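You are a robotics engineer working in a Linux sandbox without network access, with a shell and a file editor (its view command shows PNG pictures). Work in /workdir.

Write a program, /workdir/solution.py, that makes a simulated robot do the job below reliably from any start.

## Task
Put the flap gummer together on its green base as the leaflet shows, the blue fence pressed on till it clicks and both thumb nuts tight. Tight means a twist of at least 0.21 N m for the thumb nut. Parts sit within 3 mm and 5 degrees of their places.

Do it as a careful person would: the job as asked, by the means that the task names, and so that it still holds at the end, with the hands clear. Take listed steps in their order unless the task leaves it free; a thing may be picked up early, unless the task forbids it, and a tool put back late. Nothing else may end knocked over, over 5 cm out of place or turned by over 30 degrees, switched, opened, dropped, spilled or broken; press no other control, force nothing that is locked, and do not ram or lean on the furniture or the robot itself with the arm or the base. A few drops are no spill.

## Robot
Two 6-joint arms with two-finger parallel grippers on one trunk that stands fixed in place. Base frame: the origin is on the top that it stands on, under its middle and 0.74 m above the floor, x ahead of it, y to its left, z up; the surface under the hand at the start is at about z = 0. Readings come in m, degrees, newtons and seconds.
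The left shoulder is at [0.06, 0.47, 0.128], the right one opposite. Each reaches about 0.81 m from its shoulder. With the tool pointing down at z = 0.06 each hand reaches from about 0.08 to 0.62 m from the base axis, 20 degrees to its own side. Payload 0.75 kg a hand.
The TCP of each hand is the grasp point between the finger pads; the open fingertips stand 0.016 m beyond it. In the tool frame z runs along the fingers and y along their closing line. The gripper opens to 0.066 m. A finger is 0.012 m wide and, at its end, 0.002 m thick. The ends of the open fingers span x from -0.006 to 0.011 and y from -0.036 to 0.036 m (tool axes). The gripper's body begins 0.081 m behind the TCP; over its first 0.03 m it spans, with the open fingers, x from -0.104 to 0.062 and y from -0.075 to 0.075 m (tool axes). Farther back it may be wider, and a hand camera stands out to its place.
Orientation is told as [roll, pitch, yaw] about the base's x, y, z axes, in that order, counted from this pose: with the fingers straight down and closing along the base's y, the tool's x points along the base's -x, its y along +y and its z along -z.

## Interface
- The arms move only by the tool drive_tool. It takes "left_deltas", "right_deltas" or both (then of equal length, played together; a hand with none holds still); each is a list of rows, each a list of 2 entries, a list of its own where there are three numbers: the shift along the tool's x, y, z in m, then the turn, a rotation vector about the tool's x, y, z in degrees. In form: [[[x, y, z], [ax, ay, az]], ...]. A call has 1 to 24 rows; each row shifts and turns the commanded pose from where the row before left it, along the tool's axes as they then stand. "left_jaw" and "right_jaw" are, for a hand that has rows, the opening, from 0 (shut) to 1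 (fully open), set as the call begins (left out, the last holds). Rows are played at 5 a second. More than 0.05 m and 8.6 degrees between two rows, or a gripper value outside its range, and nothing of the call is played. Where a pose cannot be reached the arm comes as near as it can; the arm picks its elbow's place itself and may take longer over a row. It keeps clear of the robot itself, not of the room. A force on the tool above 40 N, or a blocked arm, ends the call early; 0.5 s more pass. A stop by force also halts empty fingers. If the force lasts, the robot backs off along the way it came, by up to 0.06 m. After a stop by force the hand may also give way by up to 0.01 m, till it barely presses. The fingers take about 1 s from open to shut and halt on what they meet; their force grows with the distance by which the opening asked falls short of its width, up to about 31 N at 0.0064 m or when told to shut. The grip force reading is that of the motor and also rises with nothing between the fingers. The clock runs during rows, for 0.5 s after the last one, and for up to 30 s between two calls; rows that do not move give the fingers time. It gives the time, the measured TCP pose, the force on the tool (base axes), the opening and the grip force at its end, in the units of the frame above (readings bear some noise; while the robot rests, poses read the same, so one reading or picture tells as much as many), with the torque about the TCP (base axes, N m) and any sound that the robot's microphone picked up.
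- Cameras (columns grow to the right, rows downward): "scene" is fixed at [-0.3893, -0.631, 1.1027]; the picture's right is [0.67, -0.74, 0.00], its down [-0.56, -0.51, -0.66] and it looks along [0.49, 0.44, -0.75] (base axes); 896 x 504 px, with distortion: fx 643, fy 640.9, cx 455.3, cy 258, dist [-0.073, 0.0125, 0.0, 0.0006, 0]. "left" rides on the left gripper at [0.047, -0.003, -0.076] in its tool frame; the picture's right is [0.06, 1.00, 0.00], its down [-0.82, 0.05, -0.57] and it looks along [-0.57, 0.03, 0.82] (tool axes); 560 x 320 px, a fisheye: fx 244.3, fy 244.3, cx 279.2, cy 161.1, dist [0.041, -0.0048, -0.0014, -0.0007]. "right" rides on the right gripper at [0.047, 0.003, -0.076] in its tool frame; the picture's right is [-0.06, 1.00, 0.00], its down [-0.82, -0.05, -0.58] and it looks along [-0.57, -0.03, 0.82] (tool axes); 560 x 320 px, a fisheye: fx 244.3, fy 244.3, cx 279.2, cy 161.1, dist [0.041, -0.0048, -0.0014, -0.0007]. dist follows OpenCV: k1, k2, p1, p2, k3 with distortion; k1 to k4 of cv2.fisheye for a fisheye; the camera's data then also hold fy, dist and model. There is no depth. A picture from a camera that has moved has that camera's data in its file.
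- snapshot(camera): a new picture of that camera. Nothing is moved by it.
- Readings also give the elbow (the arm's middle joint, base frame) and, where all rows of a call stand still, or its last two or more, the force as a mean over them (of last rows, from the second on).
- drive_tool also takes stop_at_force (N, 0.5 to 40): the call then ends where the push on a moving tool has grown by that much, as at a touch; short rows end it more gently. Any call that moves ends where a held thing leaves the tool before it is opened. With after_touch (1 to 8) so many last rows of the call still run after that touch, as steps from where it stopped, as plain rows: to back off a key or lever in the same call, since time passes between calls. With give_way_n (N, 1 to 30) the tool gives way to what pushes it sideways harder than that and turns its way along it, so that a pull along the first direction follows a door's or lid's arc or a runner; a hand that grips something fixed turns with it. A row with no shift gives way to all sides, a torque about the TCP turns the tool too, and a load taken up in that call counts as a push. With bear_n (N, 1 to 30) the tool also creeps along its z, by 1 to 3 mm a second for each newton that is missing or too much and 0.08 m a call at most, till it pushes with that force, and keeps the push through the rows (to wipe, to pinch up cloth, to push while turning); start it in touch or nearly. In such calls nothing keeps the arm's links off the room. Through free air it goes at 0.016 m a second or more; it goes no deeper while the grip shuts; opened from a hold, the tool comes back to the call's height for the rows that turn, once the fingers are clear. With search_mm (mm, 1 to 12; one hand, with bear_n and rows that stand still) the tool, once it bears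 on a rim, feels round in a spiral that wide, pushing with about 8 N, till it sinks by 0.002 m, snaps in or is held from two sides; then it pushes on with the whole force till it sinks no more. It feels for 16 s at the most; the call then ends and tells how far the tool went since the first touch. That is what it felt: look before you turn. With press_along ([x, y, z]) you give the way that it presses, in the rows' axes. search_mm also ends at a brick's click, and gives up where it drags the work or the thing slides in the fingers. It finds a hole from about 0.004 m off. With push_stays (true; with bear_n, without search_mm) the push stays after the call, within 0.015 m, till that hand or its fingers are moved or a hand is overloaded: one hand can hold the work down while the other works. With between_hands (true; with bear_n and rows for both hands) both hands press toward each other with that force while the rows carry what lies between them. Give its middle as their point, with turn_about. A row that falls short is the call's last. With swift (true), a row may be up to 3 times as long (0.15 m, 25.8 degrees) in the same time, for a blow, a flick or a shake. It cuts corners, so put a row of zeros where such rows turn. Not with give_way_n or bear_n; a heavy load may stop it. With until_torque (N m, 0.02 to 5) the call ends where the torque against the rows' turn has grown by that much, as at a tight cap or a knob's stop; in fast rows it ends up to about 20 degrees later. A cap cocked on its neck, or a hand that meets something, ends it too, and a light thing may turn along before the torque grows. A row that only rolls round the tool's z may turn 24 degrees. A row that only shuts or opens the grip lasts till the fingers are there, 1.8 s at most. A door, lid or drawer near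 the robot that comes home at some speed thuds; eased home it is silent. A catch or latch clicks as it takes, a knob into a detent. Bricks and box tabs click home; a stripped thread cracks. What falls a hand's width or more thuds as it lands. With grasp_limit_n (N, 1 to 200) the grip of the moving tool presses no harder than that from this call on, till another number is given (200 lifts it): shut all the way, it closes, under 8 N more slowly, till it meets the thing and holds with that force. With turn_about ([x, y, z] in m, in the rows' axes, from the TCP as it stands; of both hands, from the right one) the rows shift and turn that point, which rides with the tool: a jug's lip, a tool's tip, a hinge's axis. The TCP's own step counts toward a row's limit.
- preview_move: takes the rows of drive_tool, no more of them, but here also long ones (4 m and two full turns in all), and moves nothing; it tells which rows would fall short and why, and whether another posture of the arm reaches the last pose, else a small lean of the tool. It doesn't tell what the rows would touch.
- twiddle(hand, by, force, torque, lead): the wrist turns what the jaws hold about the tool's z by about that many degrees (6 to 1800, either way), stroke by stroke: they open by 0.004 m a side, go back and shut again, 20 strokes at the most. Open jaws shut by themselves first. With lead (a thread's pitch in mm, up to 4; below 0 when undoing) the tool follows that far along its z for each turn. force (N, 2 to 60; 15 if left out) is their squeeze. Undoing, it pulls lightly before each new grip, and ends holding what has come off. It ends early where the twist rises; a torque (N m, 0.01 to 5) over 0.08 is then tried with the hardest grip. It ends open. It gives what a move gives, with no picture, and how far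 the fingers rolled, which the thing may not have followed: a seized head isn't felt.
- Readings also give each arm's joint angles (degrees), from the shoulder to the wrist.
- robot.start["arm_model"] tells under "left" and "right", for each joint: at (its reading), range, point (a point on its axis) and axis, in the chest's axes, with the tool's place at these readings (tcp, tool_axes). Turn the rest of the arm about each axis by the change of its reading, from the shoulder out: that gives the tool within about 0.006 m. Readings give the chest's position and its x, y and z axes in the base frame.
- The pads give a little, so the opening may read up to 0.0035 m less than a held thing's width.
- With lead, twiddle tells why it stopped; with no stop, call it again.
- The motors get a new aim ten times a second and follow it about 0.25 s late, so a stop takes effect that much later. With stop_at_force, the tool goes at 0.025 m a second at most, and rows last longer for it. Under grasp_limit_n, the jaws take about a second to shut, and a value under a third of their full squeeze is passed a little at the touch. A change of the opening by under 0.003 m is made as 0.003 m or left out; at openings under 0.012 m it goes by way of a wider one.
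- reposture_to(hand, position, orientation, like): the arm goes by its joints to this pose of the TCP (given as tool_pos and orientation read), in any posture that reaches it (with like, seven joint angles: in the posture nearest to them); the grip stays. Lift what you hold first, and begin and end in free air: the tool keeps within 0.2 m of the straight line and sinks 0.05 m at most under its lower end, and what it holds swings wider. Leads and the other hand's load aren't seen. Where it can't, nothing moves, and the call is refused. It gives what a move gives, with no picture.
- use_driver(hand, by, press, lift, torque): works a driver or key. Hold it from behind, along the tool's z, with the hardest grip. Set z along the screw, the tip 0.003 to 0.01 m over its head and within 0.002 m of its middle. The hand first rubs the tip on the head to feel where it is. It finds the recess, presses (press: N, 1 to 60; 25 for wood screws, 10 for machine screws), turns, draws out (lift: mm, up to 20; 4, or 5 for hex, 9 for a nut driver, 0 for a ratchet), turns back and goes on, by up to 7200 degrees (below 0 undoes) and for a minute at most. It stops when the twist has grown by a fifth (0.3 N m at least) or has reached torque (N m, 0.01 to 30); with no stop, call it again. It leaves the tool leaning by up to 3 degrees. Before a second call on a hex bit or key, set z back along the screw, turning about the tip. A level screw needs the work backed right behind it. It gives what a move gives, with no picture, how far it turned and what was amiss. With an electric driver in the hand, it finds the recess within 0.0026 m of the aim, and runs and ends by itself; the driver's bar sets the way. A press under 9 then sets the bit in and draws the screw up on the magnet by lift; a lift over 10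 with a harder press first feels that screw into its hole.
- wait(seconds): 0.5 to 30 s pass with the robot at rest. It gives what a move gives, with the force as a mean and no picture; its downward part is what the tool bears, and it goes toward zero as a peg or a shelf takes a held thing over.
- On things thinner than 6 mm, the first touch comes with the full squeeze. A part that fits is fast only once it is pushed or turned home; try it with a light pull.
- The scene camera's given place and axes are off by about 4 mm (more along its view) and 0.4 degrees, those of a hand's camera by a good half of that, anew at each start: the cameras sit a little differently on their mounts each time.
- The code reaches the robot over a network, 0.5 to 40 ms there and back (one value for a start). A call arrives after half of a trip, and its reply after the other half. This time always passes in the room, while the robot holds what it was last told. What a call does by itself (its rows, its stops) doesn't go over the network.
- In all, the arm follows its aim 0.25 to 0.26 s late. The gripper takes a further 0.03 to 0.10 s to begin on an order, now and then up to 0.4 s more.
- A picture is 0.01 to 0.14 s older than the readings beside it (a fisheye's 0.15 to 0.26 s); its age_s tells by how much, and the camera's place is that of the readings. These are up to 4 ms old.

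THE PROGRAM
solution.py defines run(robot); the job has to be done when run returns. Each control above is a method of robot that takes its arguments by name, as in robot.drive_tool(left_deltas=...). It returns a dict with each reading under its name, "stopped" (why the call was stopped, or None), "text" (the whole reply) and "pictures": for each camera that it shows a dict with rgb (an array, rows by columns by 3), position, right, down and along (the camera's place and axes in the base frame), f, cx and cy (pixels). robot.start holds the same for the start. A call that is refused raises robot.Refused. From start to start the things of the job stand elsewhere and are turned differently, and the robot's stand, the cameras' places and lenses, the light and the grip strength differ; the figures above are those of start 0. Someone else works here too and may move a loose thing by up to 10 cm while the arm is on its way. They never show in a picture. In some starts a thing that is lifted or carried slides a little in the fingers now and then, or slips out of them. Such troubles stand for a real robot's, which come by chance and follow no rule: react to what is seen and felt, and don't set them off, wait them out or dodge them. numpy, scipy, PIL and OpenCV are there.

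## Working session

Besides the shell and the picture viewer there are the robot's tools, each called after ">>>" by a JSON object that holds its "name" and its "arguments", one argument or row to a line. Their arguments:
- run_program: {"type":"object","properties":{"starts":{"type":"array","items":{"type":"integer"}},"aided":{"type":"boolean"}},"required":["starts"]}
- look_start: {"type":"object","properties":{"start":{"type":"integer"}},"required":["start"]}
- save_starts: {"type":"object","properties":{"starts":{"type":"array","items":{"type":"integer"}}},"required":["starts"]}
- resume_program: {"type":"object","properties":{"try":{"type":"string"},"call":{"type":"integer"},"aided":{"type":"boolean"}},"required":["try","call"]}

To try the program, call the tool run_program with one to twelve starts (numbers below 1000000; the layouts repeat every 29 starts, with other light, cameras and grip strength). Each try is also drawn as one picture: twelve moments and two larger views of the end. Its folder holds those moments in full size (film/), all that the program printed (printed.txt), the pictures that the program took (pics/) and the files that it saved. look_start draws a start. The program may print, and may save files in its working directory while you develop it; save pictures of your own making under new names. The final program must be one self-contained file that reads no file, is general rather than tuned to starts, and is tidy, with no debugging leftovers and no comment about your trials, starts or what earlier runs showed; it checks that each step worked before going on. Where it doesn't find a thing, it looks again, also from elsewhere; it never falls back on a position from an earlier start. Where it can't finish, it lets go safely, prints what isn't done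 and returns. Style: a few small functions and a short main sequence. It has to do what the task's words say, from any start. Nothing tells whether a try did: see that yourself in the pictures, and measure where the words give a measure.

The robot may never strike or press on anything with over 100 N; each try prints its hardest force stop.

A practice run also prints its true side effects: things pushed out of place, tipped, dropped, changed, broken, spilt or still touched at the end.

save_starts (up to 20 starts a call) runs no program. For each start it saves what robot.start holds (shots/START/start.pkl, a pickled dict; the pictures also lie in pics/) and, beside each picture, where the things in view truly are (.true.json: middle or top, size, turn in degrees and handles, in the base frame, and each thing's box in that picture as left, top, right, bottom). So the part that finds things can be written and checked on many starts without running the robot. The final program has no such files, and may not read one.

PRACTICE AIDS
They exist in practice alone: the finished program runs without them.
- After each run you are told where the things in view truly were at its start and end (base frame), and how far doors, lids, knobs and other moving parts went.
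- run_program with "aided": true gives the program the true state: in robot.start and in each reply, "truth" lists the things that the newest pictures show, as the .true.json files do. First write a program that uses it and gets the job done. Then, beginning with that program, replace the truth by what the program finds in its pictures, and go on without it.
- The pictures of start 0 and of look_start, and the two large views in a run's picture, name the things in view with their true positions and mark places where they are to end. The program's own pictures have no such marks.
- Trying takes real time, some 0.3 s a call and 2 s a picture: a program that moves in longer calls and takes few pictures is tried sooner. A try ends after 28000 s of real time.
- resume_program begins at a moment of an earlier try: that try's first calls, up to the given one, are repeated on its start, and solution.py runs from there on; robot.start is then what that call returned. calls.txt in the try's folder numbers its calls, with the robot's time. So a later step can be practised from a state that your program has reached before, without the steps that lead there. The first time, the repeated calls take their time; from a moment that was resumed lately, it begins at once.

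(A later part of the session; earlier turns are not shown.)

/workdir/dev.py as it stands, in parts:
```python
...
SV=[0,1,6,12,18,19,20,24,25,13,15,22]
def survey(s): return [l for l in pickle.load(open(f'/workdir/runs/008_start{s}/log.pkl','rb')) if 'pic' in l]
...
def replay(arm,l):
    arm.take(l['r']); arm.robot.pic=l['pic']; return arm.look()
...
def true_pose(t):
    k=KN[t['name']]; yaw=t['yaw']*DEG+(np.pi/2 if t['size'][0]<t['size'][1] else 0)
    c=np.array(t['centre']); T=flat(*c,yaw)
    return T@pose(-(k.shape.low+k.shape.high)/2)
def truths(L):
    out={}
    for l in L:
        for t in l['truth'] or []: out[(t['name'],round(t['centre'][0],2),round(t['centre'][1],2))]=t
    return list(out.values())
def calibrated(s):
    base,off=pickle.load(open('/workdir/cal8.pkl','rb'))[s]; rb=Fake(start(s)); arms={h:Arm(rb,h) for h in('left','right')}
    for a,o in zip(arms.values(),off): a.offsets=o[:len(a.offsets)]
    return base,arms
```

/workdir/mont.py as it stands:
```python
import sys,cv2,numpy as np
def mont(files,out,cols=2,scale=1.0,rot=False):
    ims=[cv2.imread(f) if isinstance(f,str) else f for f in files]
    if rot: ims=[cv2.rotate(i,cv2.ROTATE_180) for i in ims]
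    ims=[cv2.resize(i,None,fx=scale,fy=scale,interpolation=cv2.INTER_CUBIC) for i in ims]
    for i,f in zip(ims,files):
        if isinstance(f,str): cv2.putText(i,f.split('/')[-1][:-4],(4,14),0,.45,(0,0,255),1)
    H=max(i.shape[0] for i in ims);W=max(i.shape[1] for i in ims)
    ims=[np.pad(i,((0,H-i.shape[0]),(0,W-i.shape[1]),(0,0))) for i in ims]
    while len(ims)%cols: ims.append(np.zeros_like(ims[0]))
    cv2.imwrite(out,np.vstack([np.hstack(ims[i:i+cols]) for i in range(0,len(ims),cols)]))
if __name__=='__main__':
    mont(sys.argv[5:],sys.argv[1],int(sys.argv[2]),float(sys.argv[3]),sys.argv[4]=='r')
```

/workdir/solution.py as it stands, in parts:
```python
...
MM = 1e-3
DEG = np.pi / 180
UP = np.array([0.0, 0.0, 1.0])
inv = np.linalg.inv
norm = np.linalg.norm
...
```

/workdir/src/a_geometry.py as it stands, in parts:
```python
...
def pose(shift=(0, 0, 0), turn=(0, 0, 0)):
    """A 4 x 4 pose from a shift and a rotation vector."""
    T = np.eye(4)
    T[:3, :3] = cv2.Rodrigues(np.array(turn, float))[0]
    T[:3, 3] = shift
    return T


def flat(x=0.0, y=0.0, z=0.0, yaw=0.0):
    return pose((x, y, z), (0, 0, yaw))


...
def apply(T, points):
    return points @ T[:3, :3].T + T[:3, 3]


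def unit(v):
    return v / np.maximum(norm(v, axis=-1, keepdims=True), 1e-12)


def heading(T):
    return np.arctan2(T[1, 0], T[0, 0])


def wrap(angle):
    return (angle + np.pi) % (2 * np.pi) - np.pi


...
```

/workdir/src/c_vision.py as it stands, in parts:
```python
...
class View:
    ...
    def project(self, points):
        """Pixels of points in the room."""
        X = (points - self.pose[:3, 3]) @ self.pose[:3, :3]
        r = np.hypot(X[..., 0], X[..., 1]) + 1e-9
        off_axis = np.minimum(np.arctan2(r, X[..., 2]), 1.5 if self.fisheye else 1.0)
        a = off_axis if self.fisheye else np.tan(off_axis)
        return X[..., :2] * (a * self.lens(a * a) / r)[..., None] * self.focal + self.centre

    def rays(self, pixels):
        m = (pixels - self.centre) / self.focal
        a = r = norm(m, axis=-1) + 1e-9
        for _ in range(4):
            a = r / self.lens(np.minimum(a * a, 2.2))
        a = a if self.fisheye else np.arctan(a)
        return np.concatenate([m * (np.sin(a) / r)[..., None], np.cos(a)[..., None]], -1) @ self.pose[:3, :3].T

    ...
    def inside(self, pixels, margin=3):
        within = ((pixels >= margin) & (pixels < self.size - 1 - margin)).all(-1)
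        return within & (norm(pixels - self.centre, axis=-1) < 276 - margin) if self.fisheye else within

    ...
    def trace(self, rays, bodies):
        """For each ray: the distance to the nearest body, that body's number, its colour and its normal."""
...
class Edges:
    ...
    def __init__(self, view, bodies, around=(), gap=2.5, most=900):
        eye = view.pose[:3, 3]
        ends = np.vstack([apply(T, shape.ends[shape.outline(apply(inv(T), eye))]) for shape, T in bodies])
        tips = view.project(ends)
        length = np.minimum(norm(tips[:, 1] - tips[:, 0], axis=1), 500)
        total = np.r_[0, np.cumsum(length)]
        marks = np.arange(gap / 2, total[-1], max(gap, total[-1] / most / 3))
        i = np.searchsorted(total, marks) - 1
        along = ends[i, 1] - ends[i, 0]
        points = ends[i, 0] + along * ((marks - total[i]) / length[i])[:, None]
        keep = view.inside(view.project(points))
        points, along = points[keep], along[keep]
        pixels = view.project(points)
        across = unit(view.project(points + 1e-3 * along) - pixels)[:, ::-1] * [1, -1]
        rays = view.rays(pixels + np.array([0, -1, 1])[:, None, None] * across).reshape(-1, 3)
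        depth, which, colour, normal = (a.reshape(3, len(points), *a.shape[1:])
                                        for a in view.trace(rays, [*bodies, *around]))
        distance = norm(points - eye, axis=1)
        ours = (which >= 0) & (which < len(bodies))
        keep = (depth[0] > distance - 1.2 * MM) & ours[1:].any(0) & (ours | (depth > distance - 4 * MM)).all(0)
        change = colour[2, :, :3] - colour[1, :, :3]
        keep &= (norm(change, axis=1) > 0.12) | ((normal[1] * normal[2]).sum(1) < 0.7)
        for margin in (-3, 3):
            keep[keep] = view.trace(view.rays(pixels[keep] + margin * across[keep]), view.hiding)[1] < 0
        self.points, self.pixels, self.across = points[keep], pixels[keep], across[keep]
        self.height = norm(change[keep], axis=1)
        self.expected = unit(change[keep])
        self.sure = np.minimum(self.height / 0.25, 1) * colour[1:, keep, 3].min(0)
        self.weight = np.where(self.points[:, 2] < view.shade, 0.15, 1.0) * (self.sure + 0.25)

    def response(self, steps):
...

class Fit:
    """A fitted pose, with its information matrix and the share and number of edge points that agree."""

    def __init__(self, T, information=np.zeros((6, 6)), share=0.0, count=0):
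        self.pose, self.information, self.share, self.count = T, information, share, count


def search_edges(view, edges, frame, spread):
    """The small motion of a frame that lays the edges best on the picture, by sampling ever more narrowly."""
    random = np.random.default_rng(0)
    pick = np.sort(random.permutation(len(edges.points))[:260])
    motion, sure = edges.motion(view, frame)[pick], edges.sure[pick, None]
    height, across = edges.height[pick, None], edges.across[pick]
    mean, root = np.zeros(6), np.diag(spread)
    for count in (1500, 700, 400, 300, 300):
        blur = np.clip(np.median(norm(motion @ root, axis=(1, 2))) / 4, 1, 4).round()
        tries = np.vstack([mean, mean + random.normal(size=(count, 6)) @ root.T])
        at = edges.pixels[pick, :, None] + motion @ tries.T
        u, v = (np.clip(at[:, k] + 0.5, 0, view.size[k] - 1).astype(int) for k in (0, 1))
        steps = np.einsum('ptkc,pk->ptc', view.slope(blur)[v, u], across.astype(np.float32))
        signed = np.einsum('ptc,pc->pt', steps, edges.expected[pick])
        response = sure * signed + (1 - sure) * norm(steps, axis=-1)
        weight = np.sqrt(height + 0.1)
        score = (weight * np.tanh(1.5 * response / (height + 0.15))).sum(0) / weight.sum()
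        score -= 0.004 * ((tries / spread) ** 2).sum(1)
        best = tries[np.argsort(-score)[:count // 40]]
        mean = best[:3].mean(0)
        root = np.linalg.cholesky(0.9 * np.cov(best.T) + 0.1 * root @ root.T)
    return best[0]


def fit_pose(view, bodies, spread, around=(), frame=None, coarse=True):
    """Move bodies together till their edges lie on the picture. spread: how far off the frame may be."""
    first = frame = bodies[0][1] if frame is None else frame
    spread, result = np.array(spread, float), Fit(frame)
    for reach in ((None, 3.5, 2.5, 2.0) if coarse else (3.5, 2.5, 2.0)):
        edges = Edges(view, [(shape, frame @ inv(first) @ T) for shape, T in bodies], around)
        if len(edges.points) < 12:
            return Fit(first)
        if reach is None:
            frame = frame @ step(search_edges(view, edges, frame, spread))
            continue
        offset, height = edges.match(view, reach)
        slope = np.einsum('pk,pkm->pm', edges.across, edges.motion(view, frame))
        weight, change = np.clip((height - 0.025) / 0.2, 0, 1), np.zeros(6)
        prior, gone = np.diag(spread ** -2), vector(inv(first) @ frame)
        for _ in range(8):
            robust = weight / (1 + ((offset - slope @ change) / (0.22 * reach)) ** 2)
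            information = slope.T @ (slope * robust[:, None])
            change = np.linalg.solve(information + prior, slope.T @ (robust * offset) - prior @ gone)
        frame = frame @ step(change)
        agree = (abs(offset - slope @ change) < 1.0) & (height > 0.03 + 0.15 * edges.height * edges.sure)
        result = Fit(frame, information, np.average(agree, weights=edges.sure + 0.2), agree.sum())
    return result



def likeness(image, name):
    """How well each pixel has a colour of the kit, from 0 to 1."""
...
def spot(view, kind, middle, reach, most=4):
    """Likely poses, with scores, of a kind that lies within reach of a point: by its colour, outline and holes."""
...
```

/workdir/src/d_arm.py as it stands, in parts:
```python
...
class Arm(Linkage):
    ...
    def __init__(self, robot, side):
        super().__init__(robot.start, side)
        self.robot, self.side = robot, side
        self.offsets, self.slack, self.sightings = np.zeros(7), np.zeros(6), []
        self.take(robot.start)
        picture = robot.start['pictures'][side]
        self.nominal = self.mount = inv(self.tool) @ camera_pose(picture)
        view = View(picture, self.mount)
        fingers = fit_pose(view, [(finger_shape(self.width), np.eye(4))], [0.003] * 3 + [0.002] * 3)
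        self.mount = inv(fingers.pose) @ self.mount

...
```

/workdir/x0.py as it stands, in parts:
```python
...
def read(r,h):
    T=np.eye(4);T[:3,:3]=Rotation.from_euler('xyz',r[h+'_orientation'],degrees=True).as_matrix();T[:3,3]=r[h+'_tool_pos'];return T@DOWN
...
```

View /workdir/v/a.png

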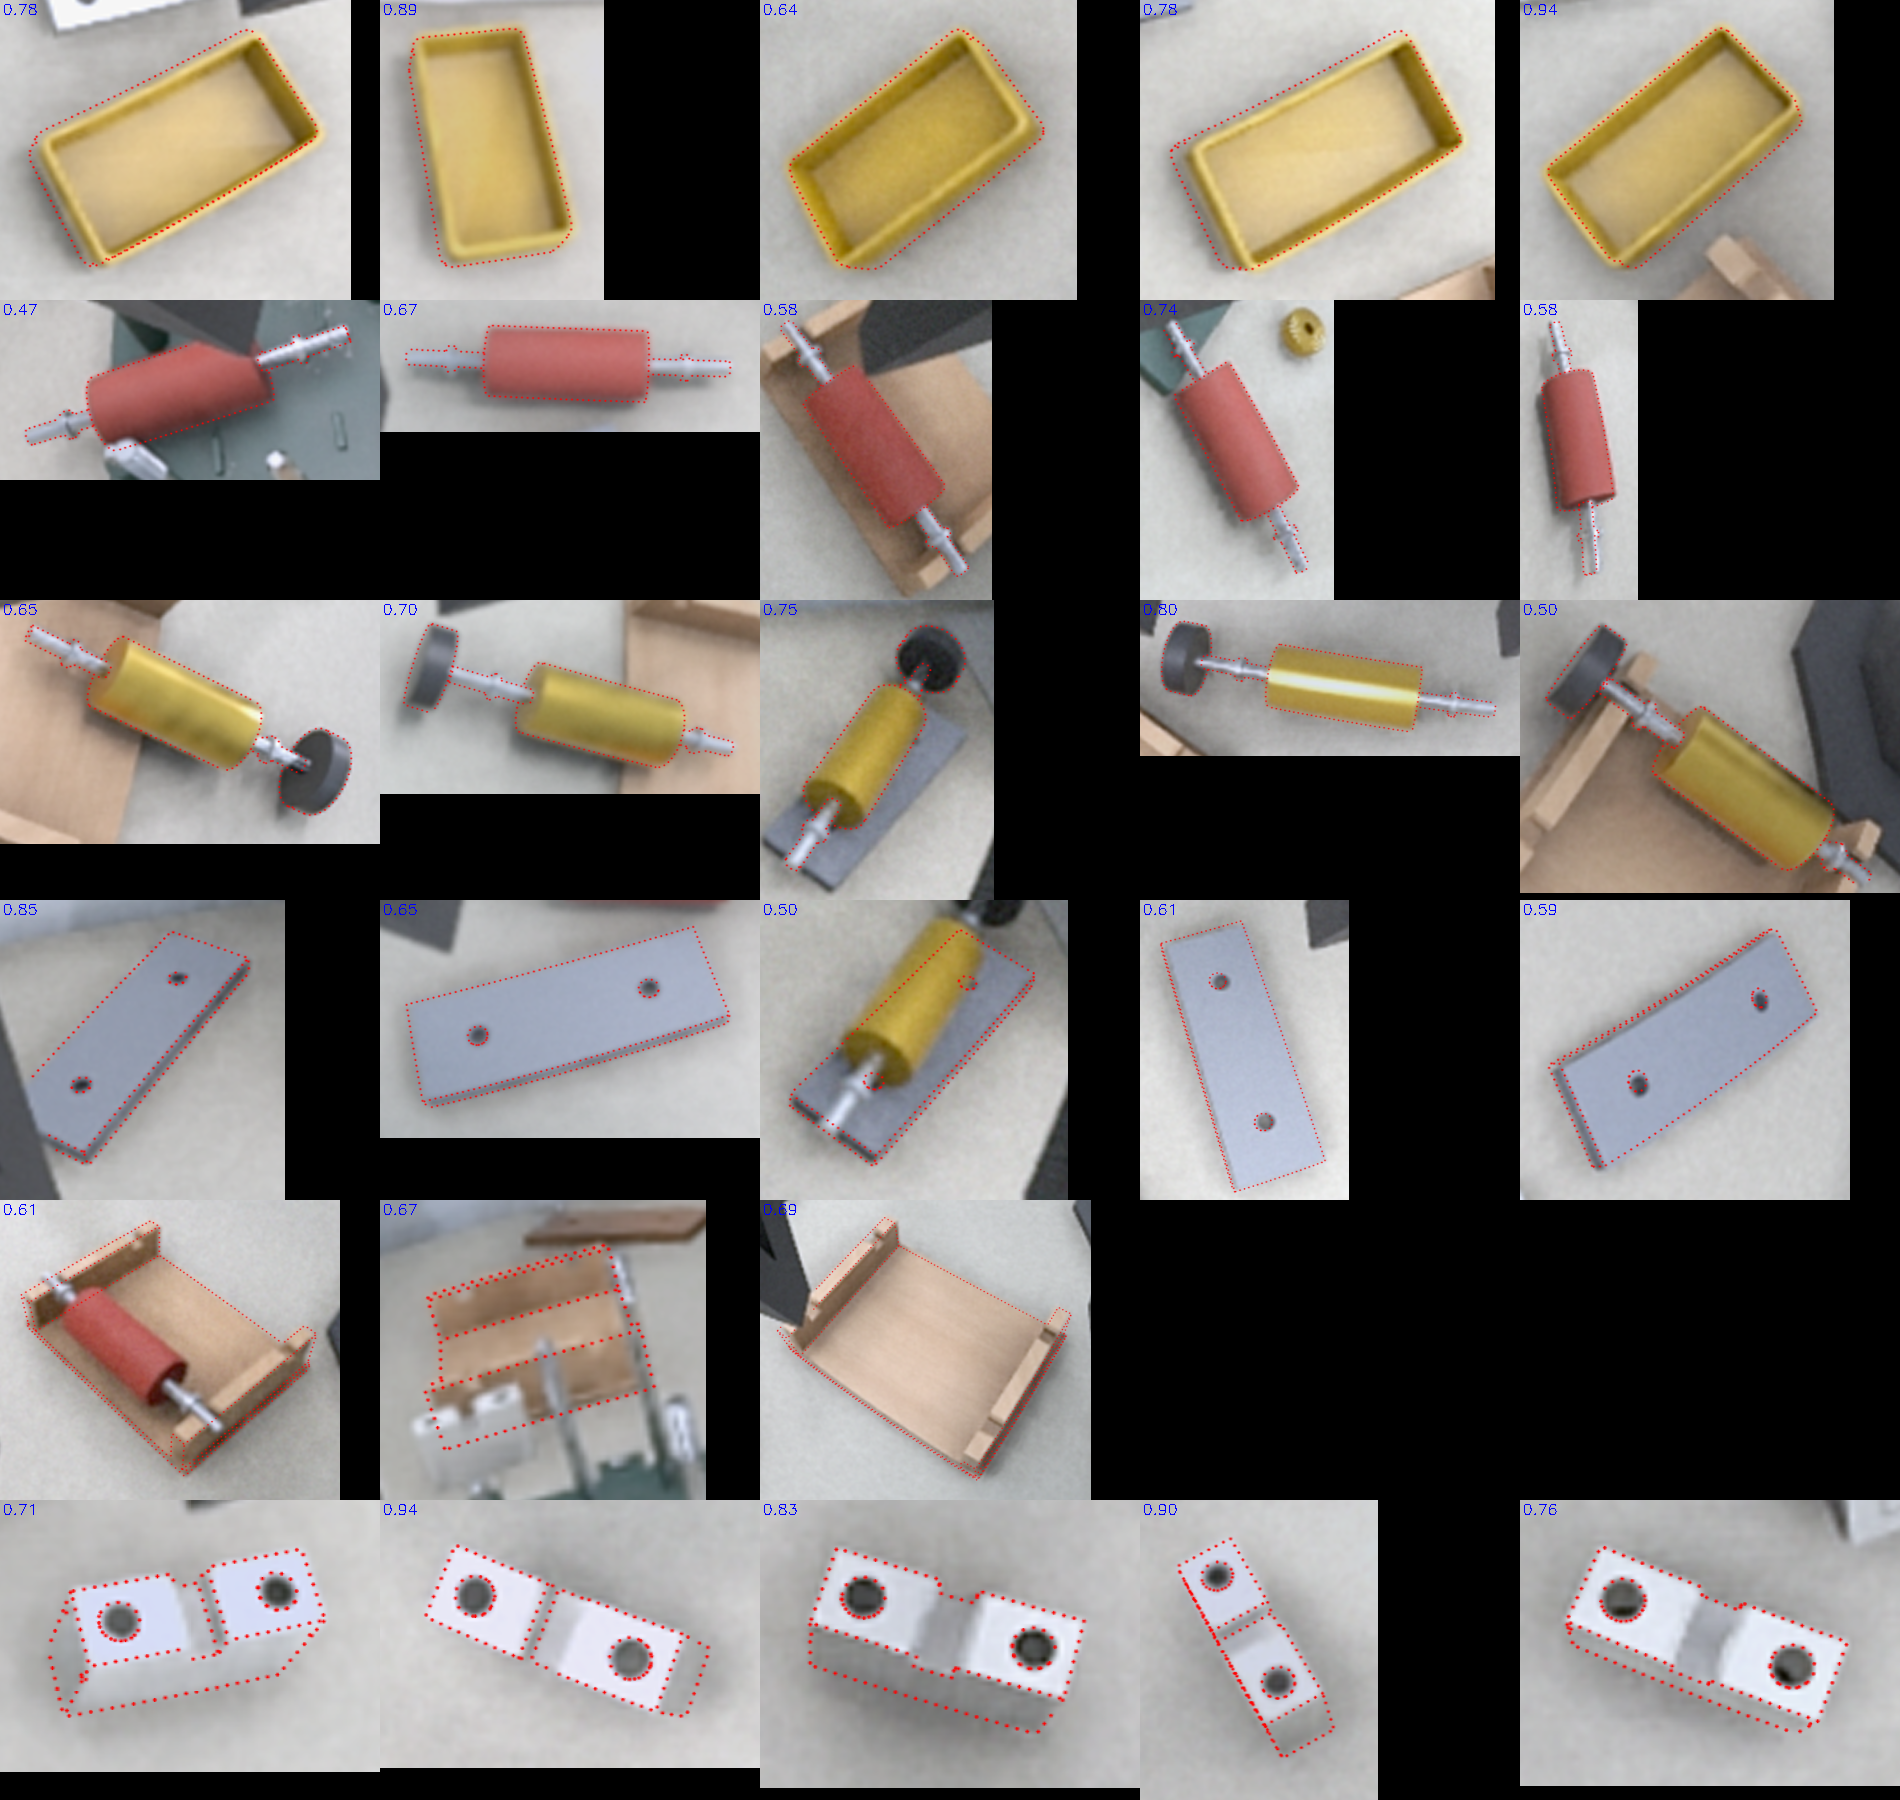

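```bash
cd /workdir && python3 - <<'E'
s=open('src/c_vision.py').read()
s=s.replace('''        self.height = norm(change[keep], axis=1)
        self.expected = unit(change[keep])
        self.sure = np.minimum(self.height / 0.25, 1) * colour[1:, keep, 3].min(0)
        self.weight = np.where(self.points[:, 2] < view.shade, 0.15, 1.0) * (self.sure + 0.25)
''','''        change = change[keep]
        self.expected = unit(change - 0.7 * change.mean(1, keepdims=True))
        self.height = (change * self.expected).sum(1)
        self.sure = np.minimum(self.height / 0.18, 1) * colour[1:, keep, 3].min(0)
        shaded = self.points[:, 2] < min(ends[..., 2].min() + 2.5 * MM, 9 * MM)
        self.weight = np.where(shaded, 0.25, 1.0) * (self.sure + 0.2)
''')
s=s.replace('''        weight = np.sqrt(height + 0.1)
''','''        weight = np.sqrt(height + 0.1) * edges.weight[pick, None]
''')
s=s.replace("weight, change = np.clip((height - 0.025) / 0.2, 0, 1), np.zeros(6)","weight, change = np.clip((height - 0.02) / 0.14, 0, 1) * edges.weight, np.zeros(6)")
s=s.replace("weights=edges.sure + 0.2","weights=edges.weight").replace("(height > 0.03 + 0.15 * edges.height * edges.sure)","(height > 0.025 + 0.2 * edges.height * edges.sure)")
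s+='''

def colour_match(view, shape, T, around):
    """How well the picture has the shape's colours where the shape would show: the worst of its main colours."""
    corners = view.project(apply(T, shape.ends[:, 0]))
    pixels = np.stack(np.meshgrid(*np.linspace(corners.min(0), corners.max(0), 40).T), -1).reshape(-1, 2)
    pixels = pixels[view.inside(pixels)]
    _, which, colour, _ = view.trace(view.rays(pixels), [(shape, T), *around, *view.hiding])
    u, v = pixels.round().astype(int).T
    scores = []
    for name in set(shape.colours) - {'steel', 'hole'}:
        shown = (which == 0) & (norm(unit(colour[:, :3]) - unit(np.array(COLOURS[name][:3])), axis=1) < 1e-3)
        if shown.sum() > 5:
            scores.append(likeness(view.image[v[shown], u[shown]], name).mean())
    return min(scores, default=0.0)


def fit_part(view, kind, T, around=(), slide=5 * MM, depth=3 * MM, tilt=0.015, ways=(0,)):
    """Fit a part that lies near the pose T, trying it turned in the given ways. The share also tells its colour."""
    fits = []
    for way in ways:
        start = T @ flat(yaw=way)
        frame = pose(start[:3, 3], Rotation.align_vectors([view.pose[:3, 3] - start[:3, 3]], [UP])[0].as_rotvec())
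        fit = fit_pose(view, [(kind.shape, start)], [slide, slide, depth, tilt, tilt, 0.06], around, start, slant=frame[:3, 2])
        fit.colour = colour_match(view, kind.shape, fit.pose, around)
        fits.append(fit)
    return max(fits, key=lambda fit: fit.share * fit.count ** 0.5 * (fit.colour + 0.2))
'''
s=s.replace('''        frame = pose(start[:3, 3], Rotation.align_vectors([view.pose[:3, 3] - start[:3, 3]], [UP])[0].as_rotvec())
        fit = fit_pose(view, [(kind.shape, start)], [slide, slide, depth, tilt, tilt, 0.06], around, start, slant=frame[:3, 2])
''','''        doubt = np.diag([slide, slide, MM, tilt / 2, tilt, 0.06]) ** 2
        ray = unit(apply(inv(start), view.pose[:3, 3]))
        doubt[:3, :3] += np.outer(ray, ray) * (depth / ray[2]) ** 2
        fit = fit_pose(view, [(kind.shape, start)], doubt, around)
''')
s=s.replace('''def search_edges(view, edges, frame, spread):''','''def search_edges(view, edges, frame, doubt):''')
s=s.replace("mean, root = np.zeros(6), np.diag(spread)","mean, root = np.zeros(6), np.linalg.cholesky(doubt)")
s=s.replace("score -= 0.004 * ((tries / spread) ** 2).sum(1)","score -= 0.004 * (tries @ inv(doubt) * tries).sum(1)")
s=s.replace('''def fit_pose(view, bodies, spread, around=(), frame=None, coarse=True):
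    """Move bodies together till their edges lie on the picture. spread: how far off the frame may be."""
    first = frame = bodies[0][1] if frame is None else frame
    spread, result = np.array(spread, float), Fit(frame)
''','''def fit_pose(view, bodies, doubt, around=(), coarse=True):
    """Move bodies together till their edges lie on the picture. doubt: the covariance of the first one's pose."""
    first = frame = bodies[0][1]
''')
s=s.replace("search_edges(view, edges, frame, spread))","search_edges(view, edges, frame, doubt))").replace("prior, gone = np.diag(spread ** -2), vector","prior, gone = inv(doubt), vector")
s=s.replace('''class Fit:
''','''def spread(shift, turn):
    """The covariance of a pose that may be off by so many mm and degrees, about or along each axis."""
    return np.diag(np.r_[np.ones(3) * shift * MM, np.ones(3) * turn * DEG] ** 2)


class Fit:
''')
s=s.replace('''def fit_part(view, kind, T, around=(), slide=5 * MM, depth=3 * MM, tilt=0.015, ways=(0,)):''','''def fit_part(view, kind, T, around=(), slide=4, depth=3, tilt=1, ways=(0,)):''')
s=s.replace("doubt = np.diag([slide, slide, MM, tilt / 2, tilt, 0.06]) ** 2","doubt = spread([slide, slide, 1], [min(tilt, 2), tilt, 3.5])").replace("(depth / ray[2]) ** 2","(depth * MM / ray[2]) ** 2")
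open('src/c_vision.py','w').write(s)
s=open('src/d_arm.py').read()
s=s.replace("[0.003] * 3 + [0.002] * 3)","spread(3, 0.12))")
open('src/d_arm.py','w').write(s)
E
cat > t.py <<'E'
from dev import *
import collections
from multiprocessing import Pool
cv2.setNumThreads(1)
def job(s):
    L=survey(s); base,arms=calibrated(s); TT=truths(L); out=[]
    for li,l in enumerate(L):
        v=replay(arms[l['h']],l); mid=v.pose[:3,3]+v.pose[:3,2]*.3
        for k in KINDS:
            for sc,T in spot(v,k,mid,.42):
                if sc<.45: continue
                out.append([k.name,sc,T,li,v])
    res=[]
    for k in KINDS:
        D=sorted([d for d in out if d[0]==k.name],key=lambda d:-d[1]); done=[]
        for n,sc,T,li,v in D:
            if sum(norm(T[:2,3]-p)<.03 for p in done)>=2: continue
            if len(done)>2*k.count+6: break
            done.append(T[:2,3]); rol=k in(GUMMER,RUBBER)
            f=fit_part(v,k,T@flat(z=.004*rol),[(BASE.shape,base)],depth=8 if rol else 3,tilt=4 if rol else 1,ways=(0,np.pi) if k.handed else (0,))
            d=[(norm(true_pose(t)[:2,3]-f.pose[:2,3]),abs(wrap((heading(true_pose(t))-heading(f.pose))*(1 if k.handed else 2)))*(k is not NUT),i) for i,t in enumerate(TT) if t['name']==k.name]
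            e,a,i=min(d) if d else (9,9,-1)
            res.append((s,n,li,sc,f.share,f.colour,f.count,e,a,i))
    return res
t0=time.time()
with Pool(2) as p: R=sum(p.map(job,SV),[])
print(time.time()-t0); pickle.dump(R,open('det.pkl','wb'))
for k in KINDS:
    D=[r for r in R if r[1]==k.name]; good=[r for r in D if r[7]<.02 and r[8]<.3]; bad=[r for r in D if r not in good]
    f=lambda r:f"s{r[0]}v{r[2]}:{r[3]:.2f}/{r[4]:.2f}/{r[5]:.2f}"+(f"(e{r[7]*1e3:.0f},a{r[8]/DEG:.0f})" if r in bad and r[7]<.06 else '')
    Q=lambda r:r[3]*r[4]*r[5]**.5
    best={}
    for r in good:
        if Q(r)>Q(best.setdefault((r[0],r[9]),r)): best[r[0],r[9]]=r
    print(k.name,len(best),'of',k.count*12,'\n   weakest',*[f(r) for r in sorted(best.values(),key=Q)[:5]],'\n   false',*[f(r) for r in sorted(bad,key=Q)[::-1][:6]])
E
OMP_NUM_THREADS=1 python3 t.py
```

```text
81.38716983795166
paste pan 12 of 12 
   weakest s6v5:0.79/0.85/0.74 s22v8:0.78/0.81/0.85 s24v8:0.80/0.80/0.83 s13v5:0.85/0.80/0.81 s19v9:0.76/0.90/0.86 
   false s24v8:0.83/0.56/0.56 s0v9:0.80/0.60/0.50 s15v9:0.81/0.56/0.56 s24v3:0.85/0.54/0.53 s6v0:0.81/0.55/0.53 s25v7:0.78/0.57/0.52
bearing block 48 of 48 
   weakest s19v18:0.70/0.94/0.41 s20v14:0.87/0.86/0.41 s15v8:0.83/0.88/0.43 s12v15:0.85/0.84/0.46 s13v16:0.87/0.75/0.56 
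   false s18v2:0.79/0.43/0.45 s22v12:0.73/0.37/0.56 s13v15:0.68/0.44/0.44(e26,a30) s1v11:0.75/0.34/0.57 s20v2:0.77/0.35/0.45 s18v11:0.72/0.29/0.65
gumming roller 11 of 12 
   weakest s0v3:0.72/0.87/0.19 s20v5:0.68/0.73/0.57 s19v5:0.72/0.89/0.44 s1v1:0.65/0.77/0.85 s6v5:0.70/0.90/0.62 
   false s18v9:0.75/0.93/0.90(e11,a179) s15v9:0.68/0.93/0.86(e6,a179) s18v5:0.69/0.86/0.81(e15,a180) s20v0:0.68/0.72/0.60(e34,a0) s15v4:0.60/0.48/0.93 s15v10:0.58/0.49/0.83
rubber roller 12 of 12 
   weakest s0v0:0.72/0.80/0.69 s20v15:0.77/0.93/0.74 s24v10:0.83/0.85/0.81 s1v7:0.82/0.89/0.82 s19v10:0.84/0.87/0.83 
   false s19v12:0.86/0.78/0.87(e34,a23) s19v8:0.74/0.62/0.72(e17,a27) s24v4:0.76/0.56/0.68(e35,a10) s19v13:0.68/0.41/0.47(e30,a148) s24v13:0.86/0.25/0.50(e25,a131) s24v14:0.66/0.28/0.45(e30,a157)
feed board 0 of 12 
   weakest 
   false s18v3:1.38/0.99/0.85(e11,a180) s15v2:1.39/0.97/0.86(e5,a179) s22v1:1.38/0.99/0.83(e4,a179) s24v0:1.37/0.96/0.89(e10,a179) s15v8:1.38/0.97/0.85(e7,a179) s25v2:1.37/0.98/0.83(e8,a180)
delivery board 12 of 12 
   weakest s0v3:0.64/0.39/0.33 s6v1:0.83/0.58/0.58 s24v4:1.41/0.65/0.88 s12v2:1.39/0.75/0.91 s15v1:1.22/0.96/0.78 
   false s19v2:0.71/0.52/0.66(e26,a2) s1v2:0.67/0.54/0.65(e34,a0) s13v9:0.69/0.53/0.61(e29,a2) s12v4:0.66/0.50/0.71(e30,a2) s1v8:0.73/0.47/0.62(e33,a0) s18v3:0.64/0.47/0.71(e27,a0)
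paper fence 12 of 12 
   weakest s15v11:1.03/0.99/0.77 s24v14:1.18/0.98/0.79 s13v14:1.16/0.98/0.88 s18v16:1.17/1.00/0.86 s22v11:1.21/1.00/0.86 
   false s24v3:0.82/0.60/0.71 s22v3:0.90/0.51/0.66 s22v1:0.95/0.44/0.66 s19v17:0.91/0.37/0.68 s25v18:0.90/0.35/0.72 s19v18:0.91/0.33/0.69
bearing cap 24 of 24 
   weakest s1v4:1.24/0.94/0.46 s25v10:1.16/0.92/0.58 s22v15:1.18/0.91/0.59 s0v14:1.16/0.92/0.61 s24v15:1.21/0.87/0.66 
   false s12v19:0.99/0.63/0.61 s15v9:0.97/0.51/0.70 s13v0:1.08/0.48/0.61 s6v5:1.00/0.54/0.52 s13v5:1.12/0.45/0.56 s13v4:1.03/0.46/0.51
tie bar 12 of 12 
   weakest s15v5:1.22/0.82/0.72 s12v10:1.08/0.98/0.73 s6v3:1.14/1.00/0.77 s22v3:1.21/0.94/0.86 s25v10:1.33/0.95/0.71 
   false s15v8:0.69/0.70/0.65 s15v4:0.71/0.62/0.58(e34,a3) s25v19:0.68/0.63/0.51(e51,a1) s25v5:0.65/0.54/0.59 s24v15:0.72/0.48/0.55 s18v6:0.70/0.56/0.40
thumb nut 24 of 24 
   weakest s22v16:1.16/0.91/0.77 s25v10:1.29/0.79/0.88 s18v17:1.09/1.00/0.79 s12v16:1.20/0.94/0.82 s0v14:1.28/0.87/0.85 
   false s15v0:0.83/0.52/0.89 s15v2:0.78/0.52/0.91 s24v2:0.76/0.56/0.80 s22v6:0.89/0.44/0.95 s22v0:0.88/0.43/0.88 s15v3:0.77/0.53/0.74
roller rest 9 of 12 
   weakest s20v5:0.86/0.56/0.78 s18v5:0.79/0.68/0.74 s19v5:0.77/0.71/0.73 s15v5:0.87/0.60/0.82 s13v5:0.82/0.73/0.77 
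   false s12v5:0.69/0.74/0.67 s12v0:0.68/0.50/0.75 s1v0:0.74/0.35/0.62(e24,a1) s1v5:0.72/0.34/0.56(e33,a2) s6v1:0.63/0.26/0.58(e42,a177) s25v1:0.69/0.23/0.58(e49,a173)
```

```bash
cd /workdir && ls && wc -l src/* && cat src/a_geometry.py src/b_parts.py
```

```text
cal0.pkl
cal0.py
cal1.py
cal8.pkl
det.pkl
dev.py
geo0.pkl
geo0.py
lib0.py
mont.py
pics
runs
shots
solution.py
src
start0
t.py
v
x0.py
x1.py
  133 src/a_geometry.py
   84 src/b_parts.py
  290 src/c_vision.py
  120 src/d_arm.py
  627 total
from functools import cached_property

import cv2
import numpy as np
from scipy.optimize import least_squares
from scipy.spatial.transform import Rotation

MM = 1e-3
DEG = np.pi / 180
UP = np.array([0.0, 0.0, 1.0])
DOWN = np.diag([-1.0, 1.0, -1.0, 1.0])
inv = np.linalg.inv
norm = np.linalg.norm


# ---------------------------------------------------------------- poses

def pose(shift=(0, 0, 0), turn=(0, 0, 0)):
    """A 4 x 4 pose from a shift and a rotation vector."""
    T = np.eye(4)
    T[:3, :3] = cv2.Rodrigues(np.array(turn, float))[0]
    T[:3, 3] = shift
    return T


def flat(x=0.0, y=0.0, z=0.0, yaw=0.0):
    return pose((x, y, z), (0, 0, yaw))


def step(d):
    return pose(d[:3], d[3:])


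def vector(T):
    """Shift and rotation vector of a pose, as six numbers."""
    return np.concatenate([T[..., :3, 3], Rotation.from_matrix(T[..., :3, :3]).as_rotvec()], -1)


def apply(T, points):
    return points @ T[:3, :3].T + T[:3, 3]


def unit(v):
    return v / np.maximum(norm(v, axis=-1, keepdims=True), 1e-12)


def heading(T):
    return np.arctan2(T[1, 0], T[0, 0])


def wrap(angle):
    return (angle + np.pi) % (2 * np.pi) - np.pi


# ---------------------------------------------------------------- shapes

def box(x0, x1, y0, y1, z0, z1, colour):
    ring = np.array([[x0, y0], [x1, y0], [x1, y1], [x0, y1]], float)
    return np.c_[ring, [z0] * 4], np.c_[ring, [z1] * 4], colour


def slab(length, width, z0, z1, colour):
    return box(-length / 2, length / 2, -width / 2, width / 2, z0, z1, colour)


def rod(x, y, z0, z1, r, colour, r1=None):
    """An upright cylinder or cone."""
    a = np.linspace(0, 2 * np.pi, 24 if r > 6 else 16, endpoint=False)
    ring = np.c_[np.cos(a), np.sin(a)] * (1 + 3.3 / len(a) ** 2)
    return np.c_[ring * r + [x, y], a * 0 + z0], np.c_[ring * (r1 or r) + [x, y], a * 0 + z1], colour


def drum(x0, x1, r, colour):
    """A cylinder that lies along x."""
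    low, high, _ = rod(0, 0, x0, x1, r, colour)
    return low[:, [2, 0, 1]], high[:, [2, 0, 1]], colour


def holes(x, z, r):
    """The dark mouths of two holes, at x and -x."""
    return [rod(at, 0, z - 0.05, z + 0.05, r, 'hole') for at in {x, -x}]


class Shape:
    """Convex solids, each given in mm by two rings of corners and a colour. Unless faceted, only its outline shows."""

    def __init__(self, *solids, faceted=True):
        self.faceted = faceted
        normals, offsets, ends, sides, self.first, owner = [], [], [], [], [], []
        for index, (low, high, _) in enumerate(solids):
            low, high = np.array(low) * MM, np.array(high) * MM
            n, k = len(low), len(owner)
            i = np.arange(n)
            j = np.roll(i, -1)
            caps = [np.cross(r - r[0], r[j] - r[0]).sum(0) for r in (low, high)]
            facing = unit(np.vstack([np.cross(high[j] - low, high - low[j]), caps]))
            middles = np.vstack([(low + high + low[j] + high[j]) / 4, low.mean(0), high.mean(0)])
            facing *= np.sign(((middles - middles[-2:].mean(0)) * facing).sum(1))[:, None]
            normals.append(facing)
            offsets.append((middles * facing).sum(1))
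            ends.append(np.stack([np.vstack([low, high, low]), np.vstack([low[j], high[j], high])], 1))
            sides.append(k + np.c_[np.r_[i, i, i], np.r_[i * 0 + n, i * 0 + n + 1, np.roll(i, 1)]])
            self.first.append(k)
            owner += [index] * (n + 2)
        self.normals, self.offsets = np.vstack(normals), np.concatenate(offsets)
        self.ends, self.sides, self.owner = np.vstack(ends), np.vstack(sides), np.array(owner)
        self.colours = [solid[2] for solid in solids]
        self.crease = self.normals[self.sides].prod(1).sum(1) < 0.8
        self.low, self.high = self.ends.min((0, 1)), self.ends.max((0, 1))
        corners = [np.vstack(solid[:2]) * MM for solid in solids if solid[2] != 'hole']
        self.boxes = np.array([[c.min(0), c.max(0)] for c in corners])

    def cast(self, eye, rays):
        """Distance along each ray to the shape (inf for a miss), and the face that it meets."""
        depth, face = np.full(len(rays), np.inf), np.zeros(len(rays), int)
        rays = np.where(abs(rays) < 1e-9, 1e-9, rays)
        bounds = (np.array([self.low, self.high]) - eye)[:, None] / rays
        near = np.flatnonzero(bounds.min(0).max(1) < bounds.max(0).min(1))
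        slope = (rays[near] @ self.normals.T).astype(np.float32) + np.float32(1e-12)
        t = (self.offsets - self.normals @ eye).astype(np.float32) / slope
        entering = np.where(slope < 0, t, -np.inf)
        enter = np.maximum.reduceat(entering, self.first, axis=1)
        leave = np.minimum.reduceat(np.where(slope > 0, t, np.inf), self.first, axis=1)
        enter[(enter > leave) | (enter < 0)] = np.inf
        depth[near] = enter.min(1)
        face[near] = np.where(self.owner == enter.argmin(1)[:, None], entering, -np.inf).argmax(1)
        return depth, face

    def outline(self, eye):
        """Numbers of the edges that can show from this eye: creases and silhouettes."""
        front = (self.normals @ eye > self.offsets)[self.sides]
        return np.flatnonzero((self.crease & front.any(1)) | (front[:, 0] != front[:, 1]))



# ---------------------------------------------------------------- the kit

# Red, green and blue against the table; how far an edge can be relied on; how much hue and brightness vary.
COLOURS = {
    'table': (1.0, 1.0, 1.0, 1.0, 0.02, 0.5), 'hole': (0.22, 0.21, 0.21, 0.9, 0.1, 1.0),
    'green': (0.34, 0.46, 0.48, 1.0, 0.045, 0.6), 'white': (1.12, 1.15, 1.24, 0.8, 0.022, 0.35),
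    'black': (0.32, 0.34, 0.39, 1.0, 0.05, 0.7), 'blue': (0.4, 0.58, 1.0, 1.0, 0.12, 0.9),
    'brass': (0.95, 0.77, 0.33, 1.0, 0.11, 0.9), 'red': (0.88, 0.37, 0.36, 1.0, 0.08, 0.7),
    'brown': (0.75, 0.55, 0.41, 1.0, 0.04, 0.5), 'grey': (0.7, 0.76, 0.89, 0.9, 0.028, 0.45),
    'alloy': (1.13, 1.19, 1.35, 0.5, 0.028, 0.45), 'steel': (0.9, 0.93, 1.0, 0.2, 0.1, 1.0),
    'wood': (1.0, 0.82, 0.68, 0.9, 0.04, 0.5), 'finger': (0.24, 0.24, 0.27, 0.99, 0.1, 1.0),
}
BOTH = (1, -1)


def finger_shape(width):
    solids = []
    for s in BOTH:
        y = s * (width / 2 / MM + np.array([0, 0.8, 4.2, 26.9, 6.1, 24.2]))
        solids.append(([(8.3, y[0], 16), (8.3, y[1], 16), (-1.6, y[1], 16), (-1.6, y[0], 16)],
                       [(20.7, y[2], -45), (20.7, y[3], -45), (-19, y[3], -45), (-19, y[2], -45)], 'finger'))
        low, high, _ = drum(y[4], y[5], 9.75, 'finger')
        solids.append((*(ring[:, [1, 0, 2]] + [18.2, 0, -51.2] for ring in (low, high)), 'finger'))
        solids.append(box(-21, 22, y[2] + s, y[5], -80, -45, 'finger'))
    return Shape(*solids, faceted=False)


def base_shape():
    solids = [slab(174.7, 198.4, 0, 12, 'green')]
    for s in BOTH:
        solids += [box(-12, 12, s * 98, s * 122, 0, 8, 'green'), box(-11.5, 11.5, s * 51.3, s * 54.3, 12, 16.5, 'green'),
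                   rod(19, s * 72, 12, 127, 4, 'steel'), rod(-19, s * 72, 12, 97.5, 4, 'steel'),
                   rod(-19, s * 72, 97.5, 100, 4, 'steel', 2.5)]
        for t in BOTH:
            solids += [rod(t * 60, s * 40, 12, 52, 7.8, 'green'), rod(t * 60, s * 40, 52, 59, 3.9, 'steel'),
                       rod(t * 60, s * 40, 59, 61, 3.9, 'steel', 2.6),
                       box(t * 27.5, t * 30.5, s * 22, s * 40, 12, 16.5, 'green')]
    return Shape(*solids)


def pan_shape():
    corners = [(s * x, t * y) for s, t in ((1, 1), (-1, 1), (-1, -1), (1, -1))
               for x, y in ((50, 21.5), (48.7, 24.7), (45.5, 26))[::s * t]]
    return Shape((np.c_[corners, [0] * 12], np.c_[corners, [22] * 12], 'brass'), faceted=False)


def roller_shape(colour, *more):
    axles = [drum(s * a, s * b, r, 'steel') for s in BOTH for a, b, r in ((40, 83, 4), (58.4, 61.6, 6.6))]
    return Shape(drum(-40, 40, 18, colour), *axles, *more, faceted=False)


class Kind:
    """A kind of part. Its frame has x along it and lies in its underside; a roller's lies on its axis.

    face: length, width and height of what shows from above; holes: their distance from the middle.
    """

    def __init__(self, name, count, shape, face, holes=None, handed=False):
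        self.name, self.count, self.shape, self.handed = name, count, shape, handed
        self.face, self.holes, self.colour = np.array(face) * MM, holes, shape.colours[0]
        self.rise = -shape.boxes[0, 0, 2]


BASE = Kind('base', 1, base_shape(), (175, 198, 12))
REST = Kind('roller rest', 1, Shape(slab(164, 120, 0, 6, 'wood'), *(box(s * 70, s * 80, -60, 60, 6, 35, 'wood') for s in BOTH)),
            (164, 120, 6))
PAN = Kind('paste pan', 1, pan_shape(), (100, 52, 14))
BLOCK = Kind('bearing block', 4, Shape(slab(56, 18, 0, 27.5, 'white'), *holes(19, 36.5, 4.6),
                                       *(box(s * 4.3, s * 28, -9, 9, 27.5, 36.5, 'white') for s in BOTH)),
             (56, 18, 36.5), 19)
GUMMER = Kind('gumming roller', 1, roller_shape('brass', drum(86.8, 100, 21, 'black')), (80, 36, 20), handed=True)
RUBBER = Kind('rubber roller', 1, roller_shape('red'), (80, 36, 20))
FEED = Kind('feed board', 1, Shape(slab(140, 48, 0, 10, 'brown'), *holes(40, 10, 4.5),
                                   *(rod(58, s * 13, 10, 20, 3, 'steel') for s in BOTH)), (140, 48, 10), 40, True)
DELIVERY = Kind('delivery board', 1, Shape(slab(140, 48, 0, 10, 'grey'), *holes(40, 10, 4.5)), (140, 48, 10), 40)
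FENCE = Kind('paper fence', 1, Shape(slab(44, 14, 0, 16, 'blue'), *holes(13, 16, 3.4)), (44, 14, 16), 13)
CAP = Kind('bearing cap', 2, Shape(slab(56, 18, 0, 16, 'black'), *holes(19, 16, 4.6)), (56, 18, 16), 19)
BAR = Kind('tie bar', 1, Shape(slab(176, 24, 0, 10, 'alloy'), *holes(72, 10, 4.5)), (176, 24, 10), 72)
NUT = Kind('thumb nut', 2, Shape(rod(0, 0, 2, 13, 15, 'brass'), rod(0, 0, 0, 2, 13.5, 'brass', 15),
                                 rod(0, 0, 13, 15, 15, 'brass', 13.5), *holes(0, 15, 4.1), faceted=False),
           (27, 27, 15), 0)
KINDS = (PAN, BLOCK, GUMMER, RUBBER, FEED, DELIVERY, FENCE, CAP, BAR, NUT, REST)
```

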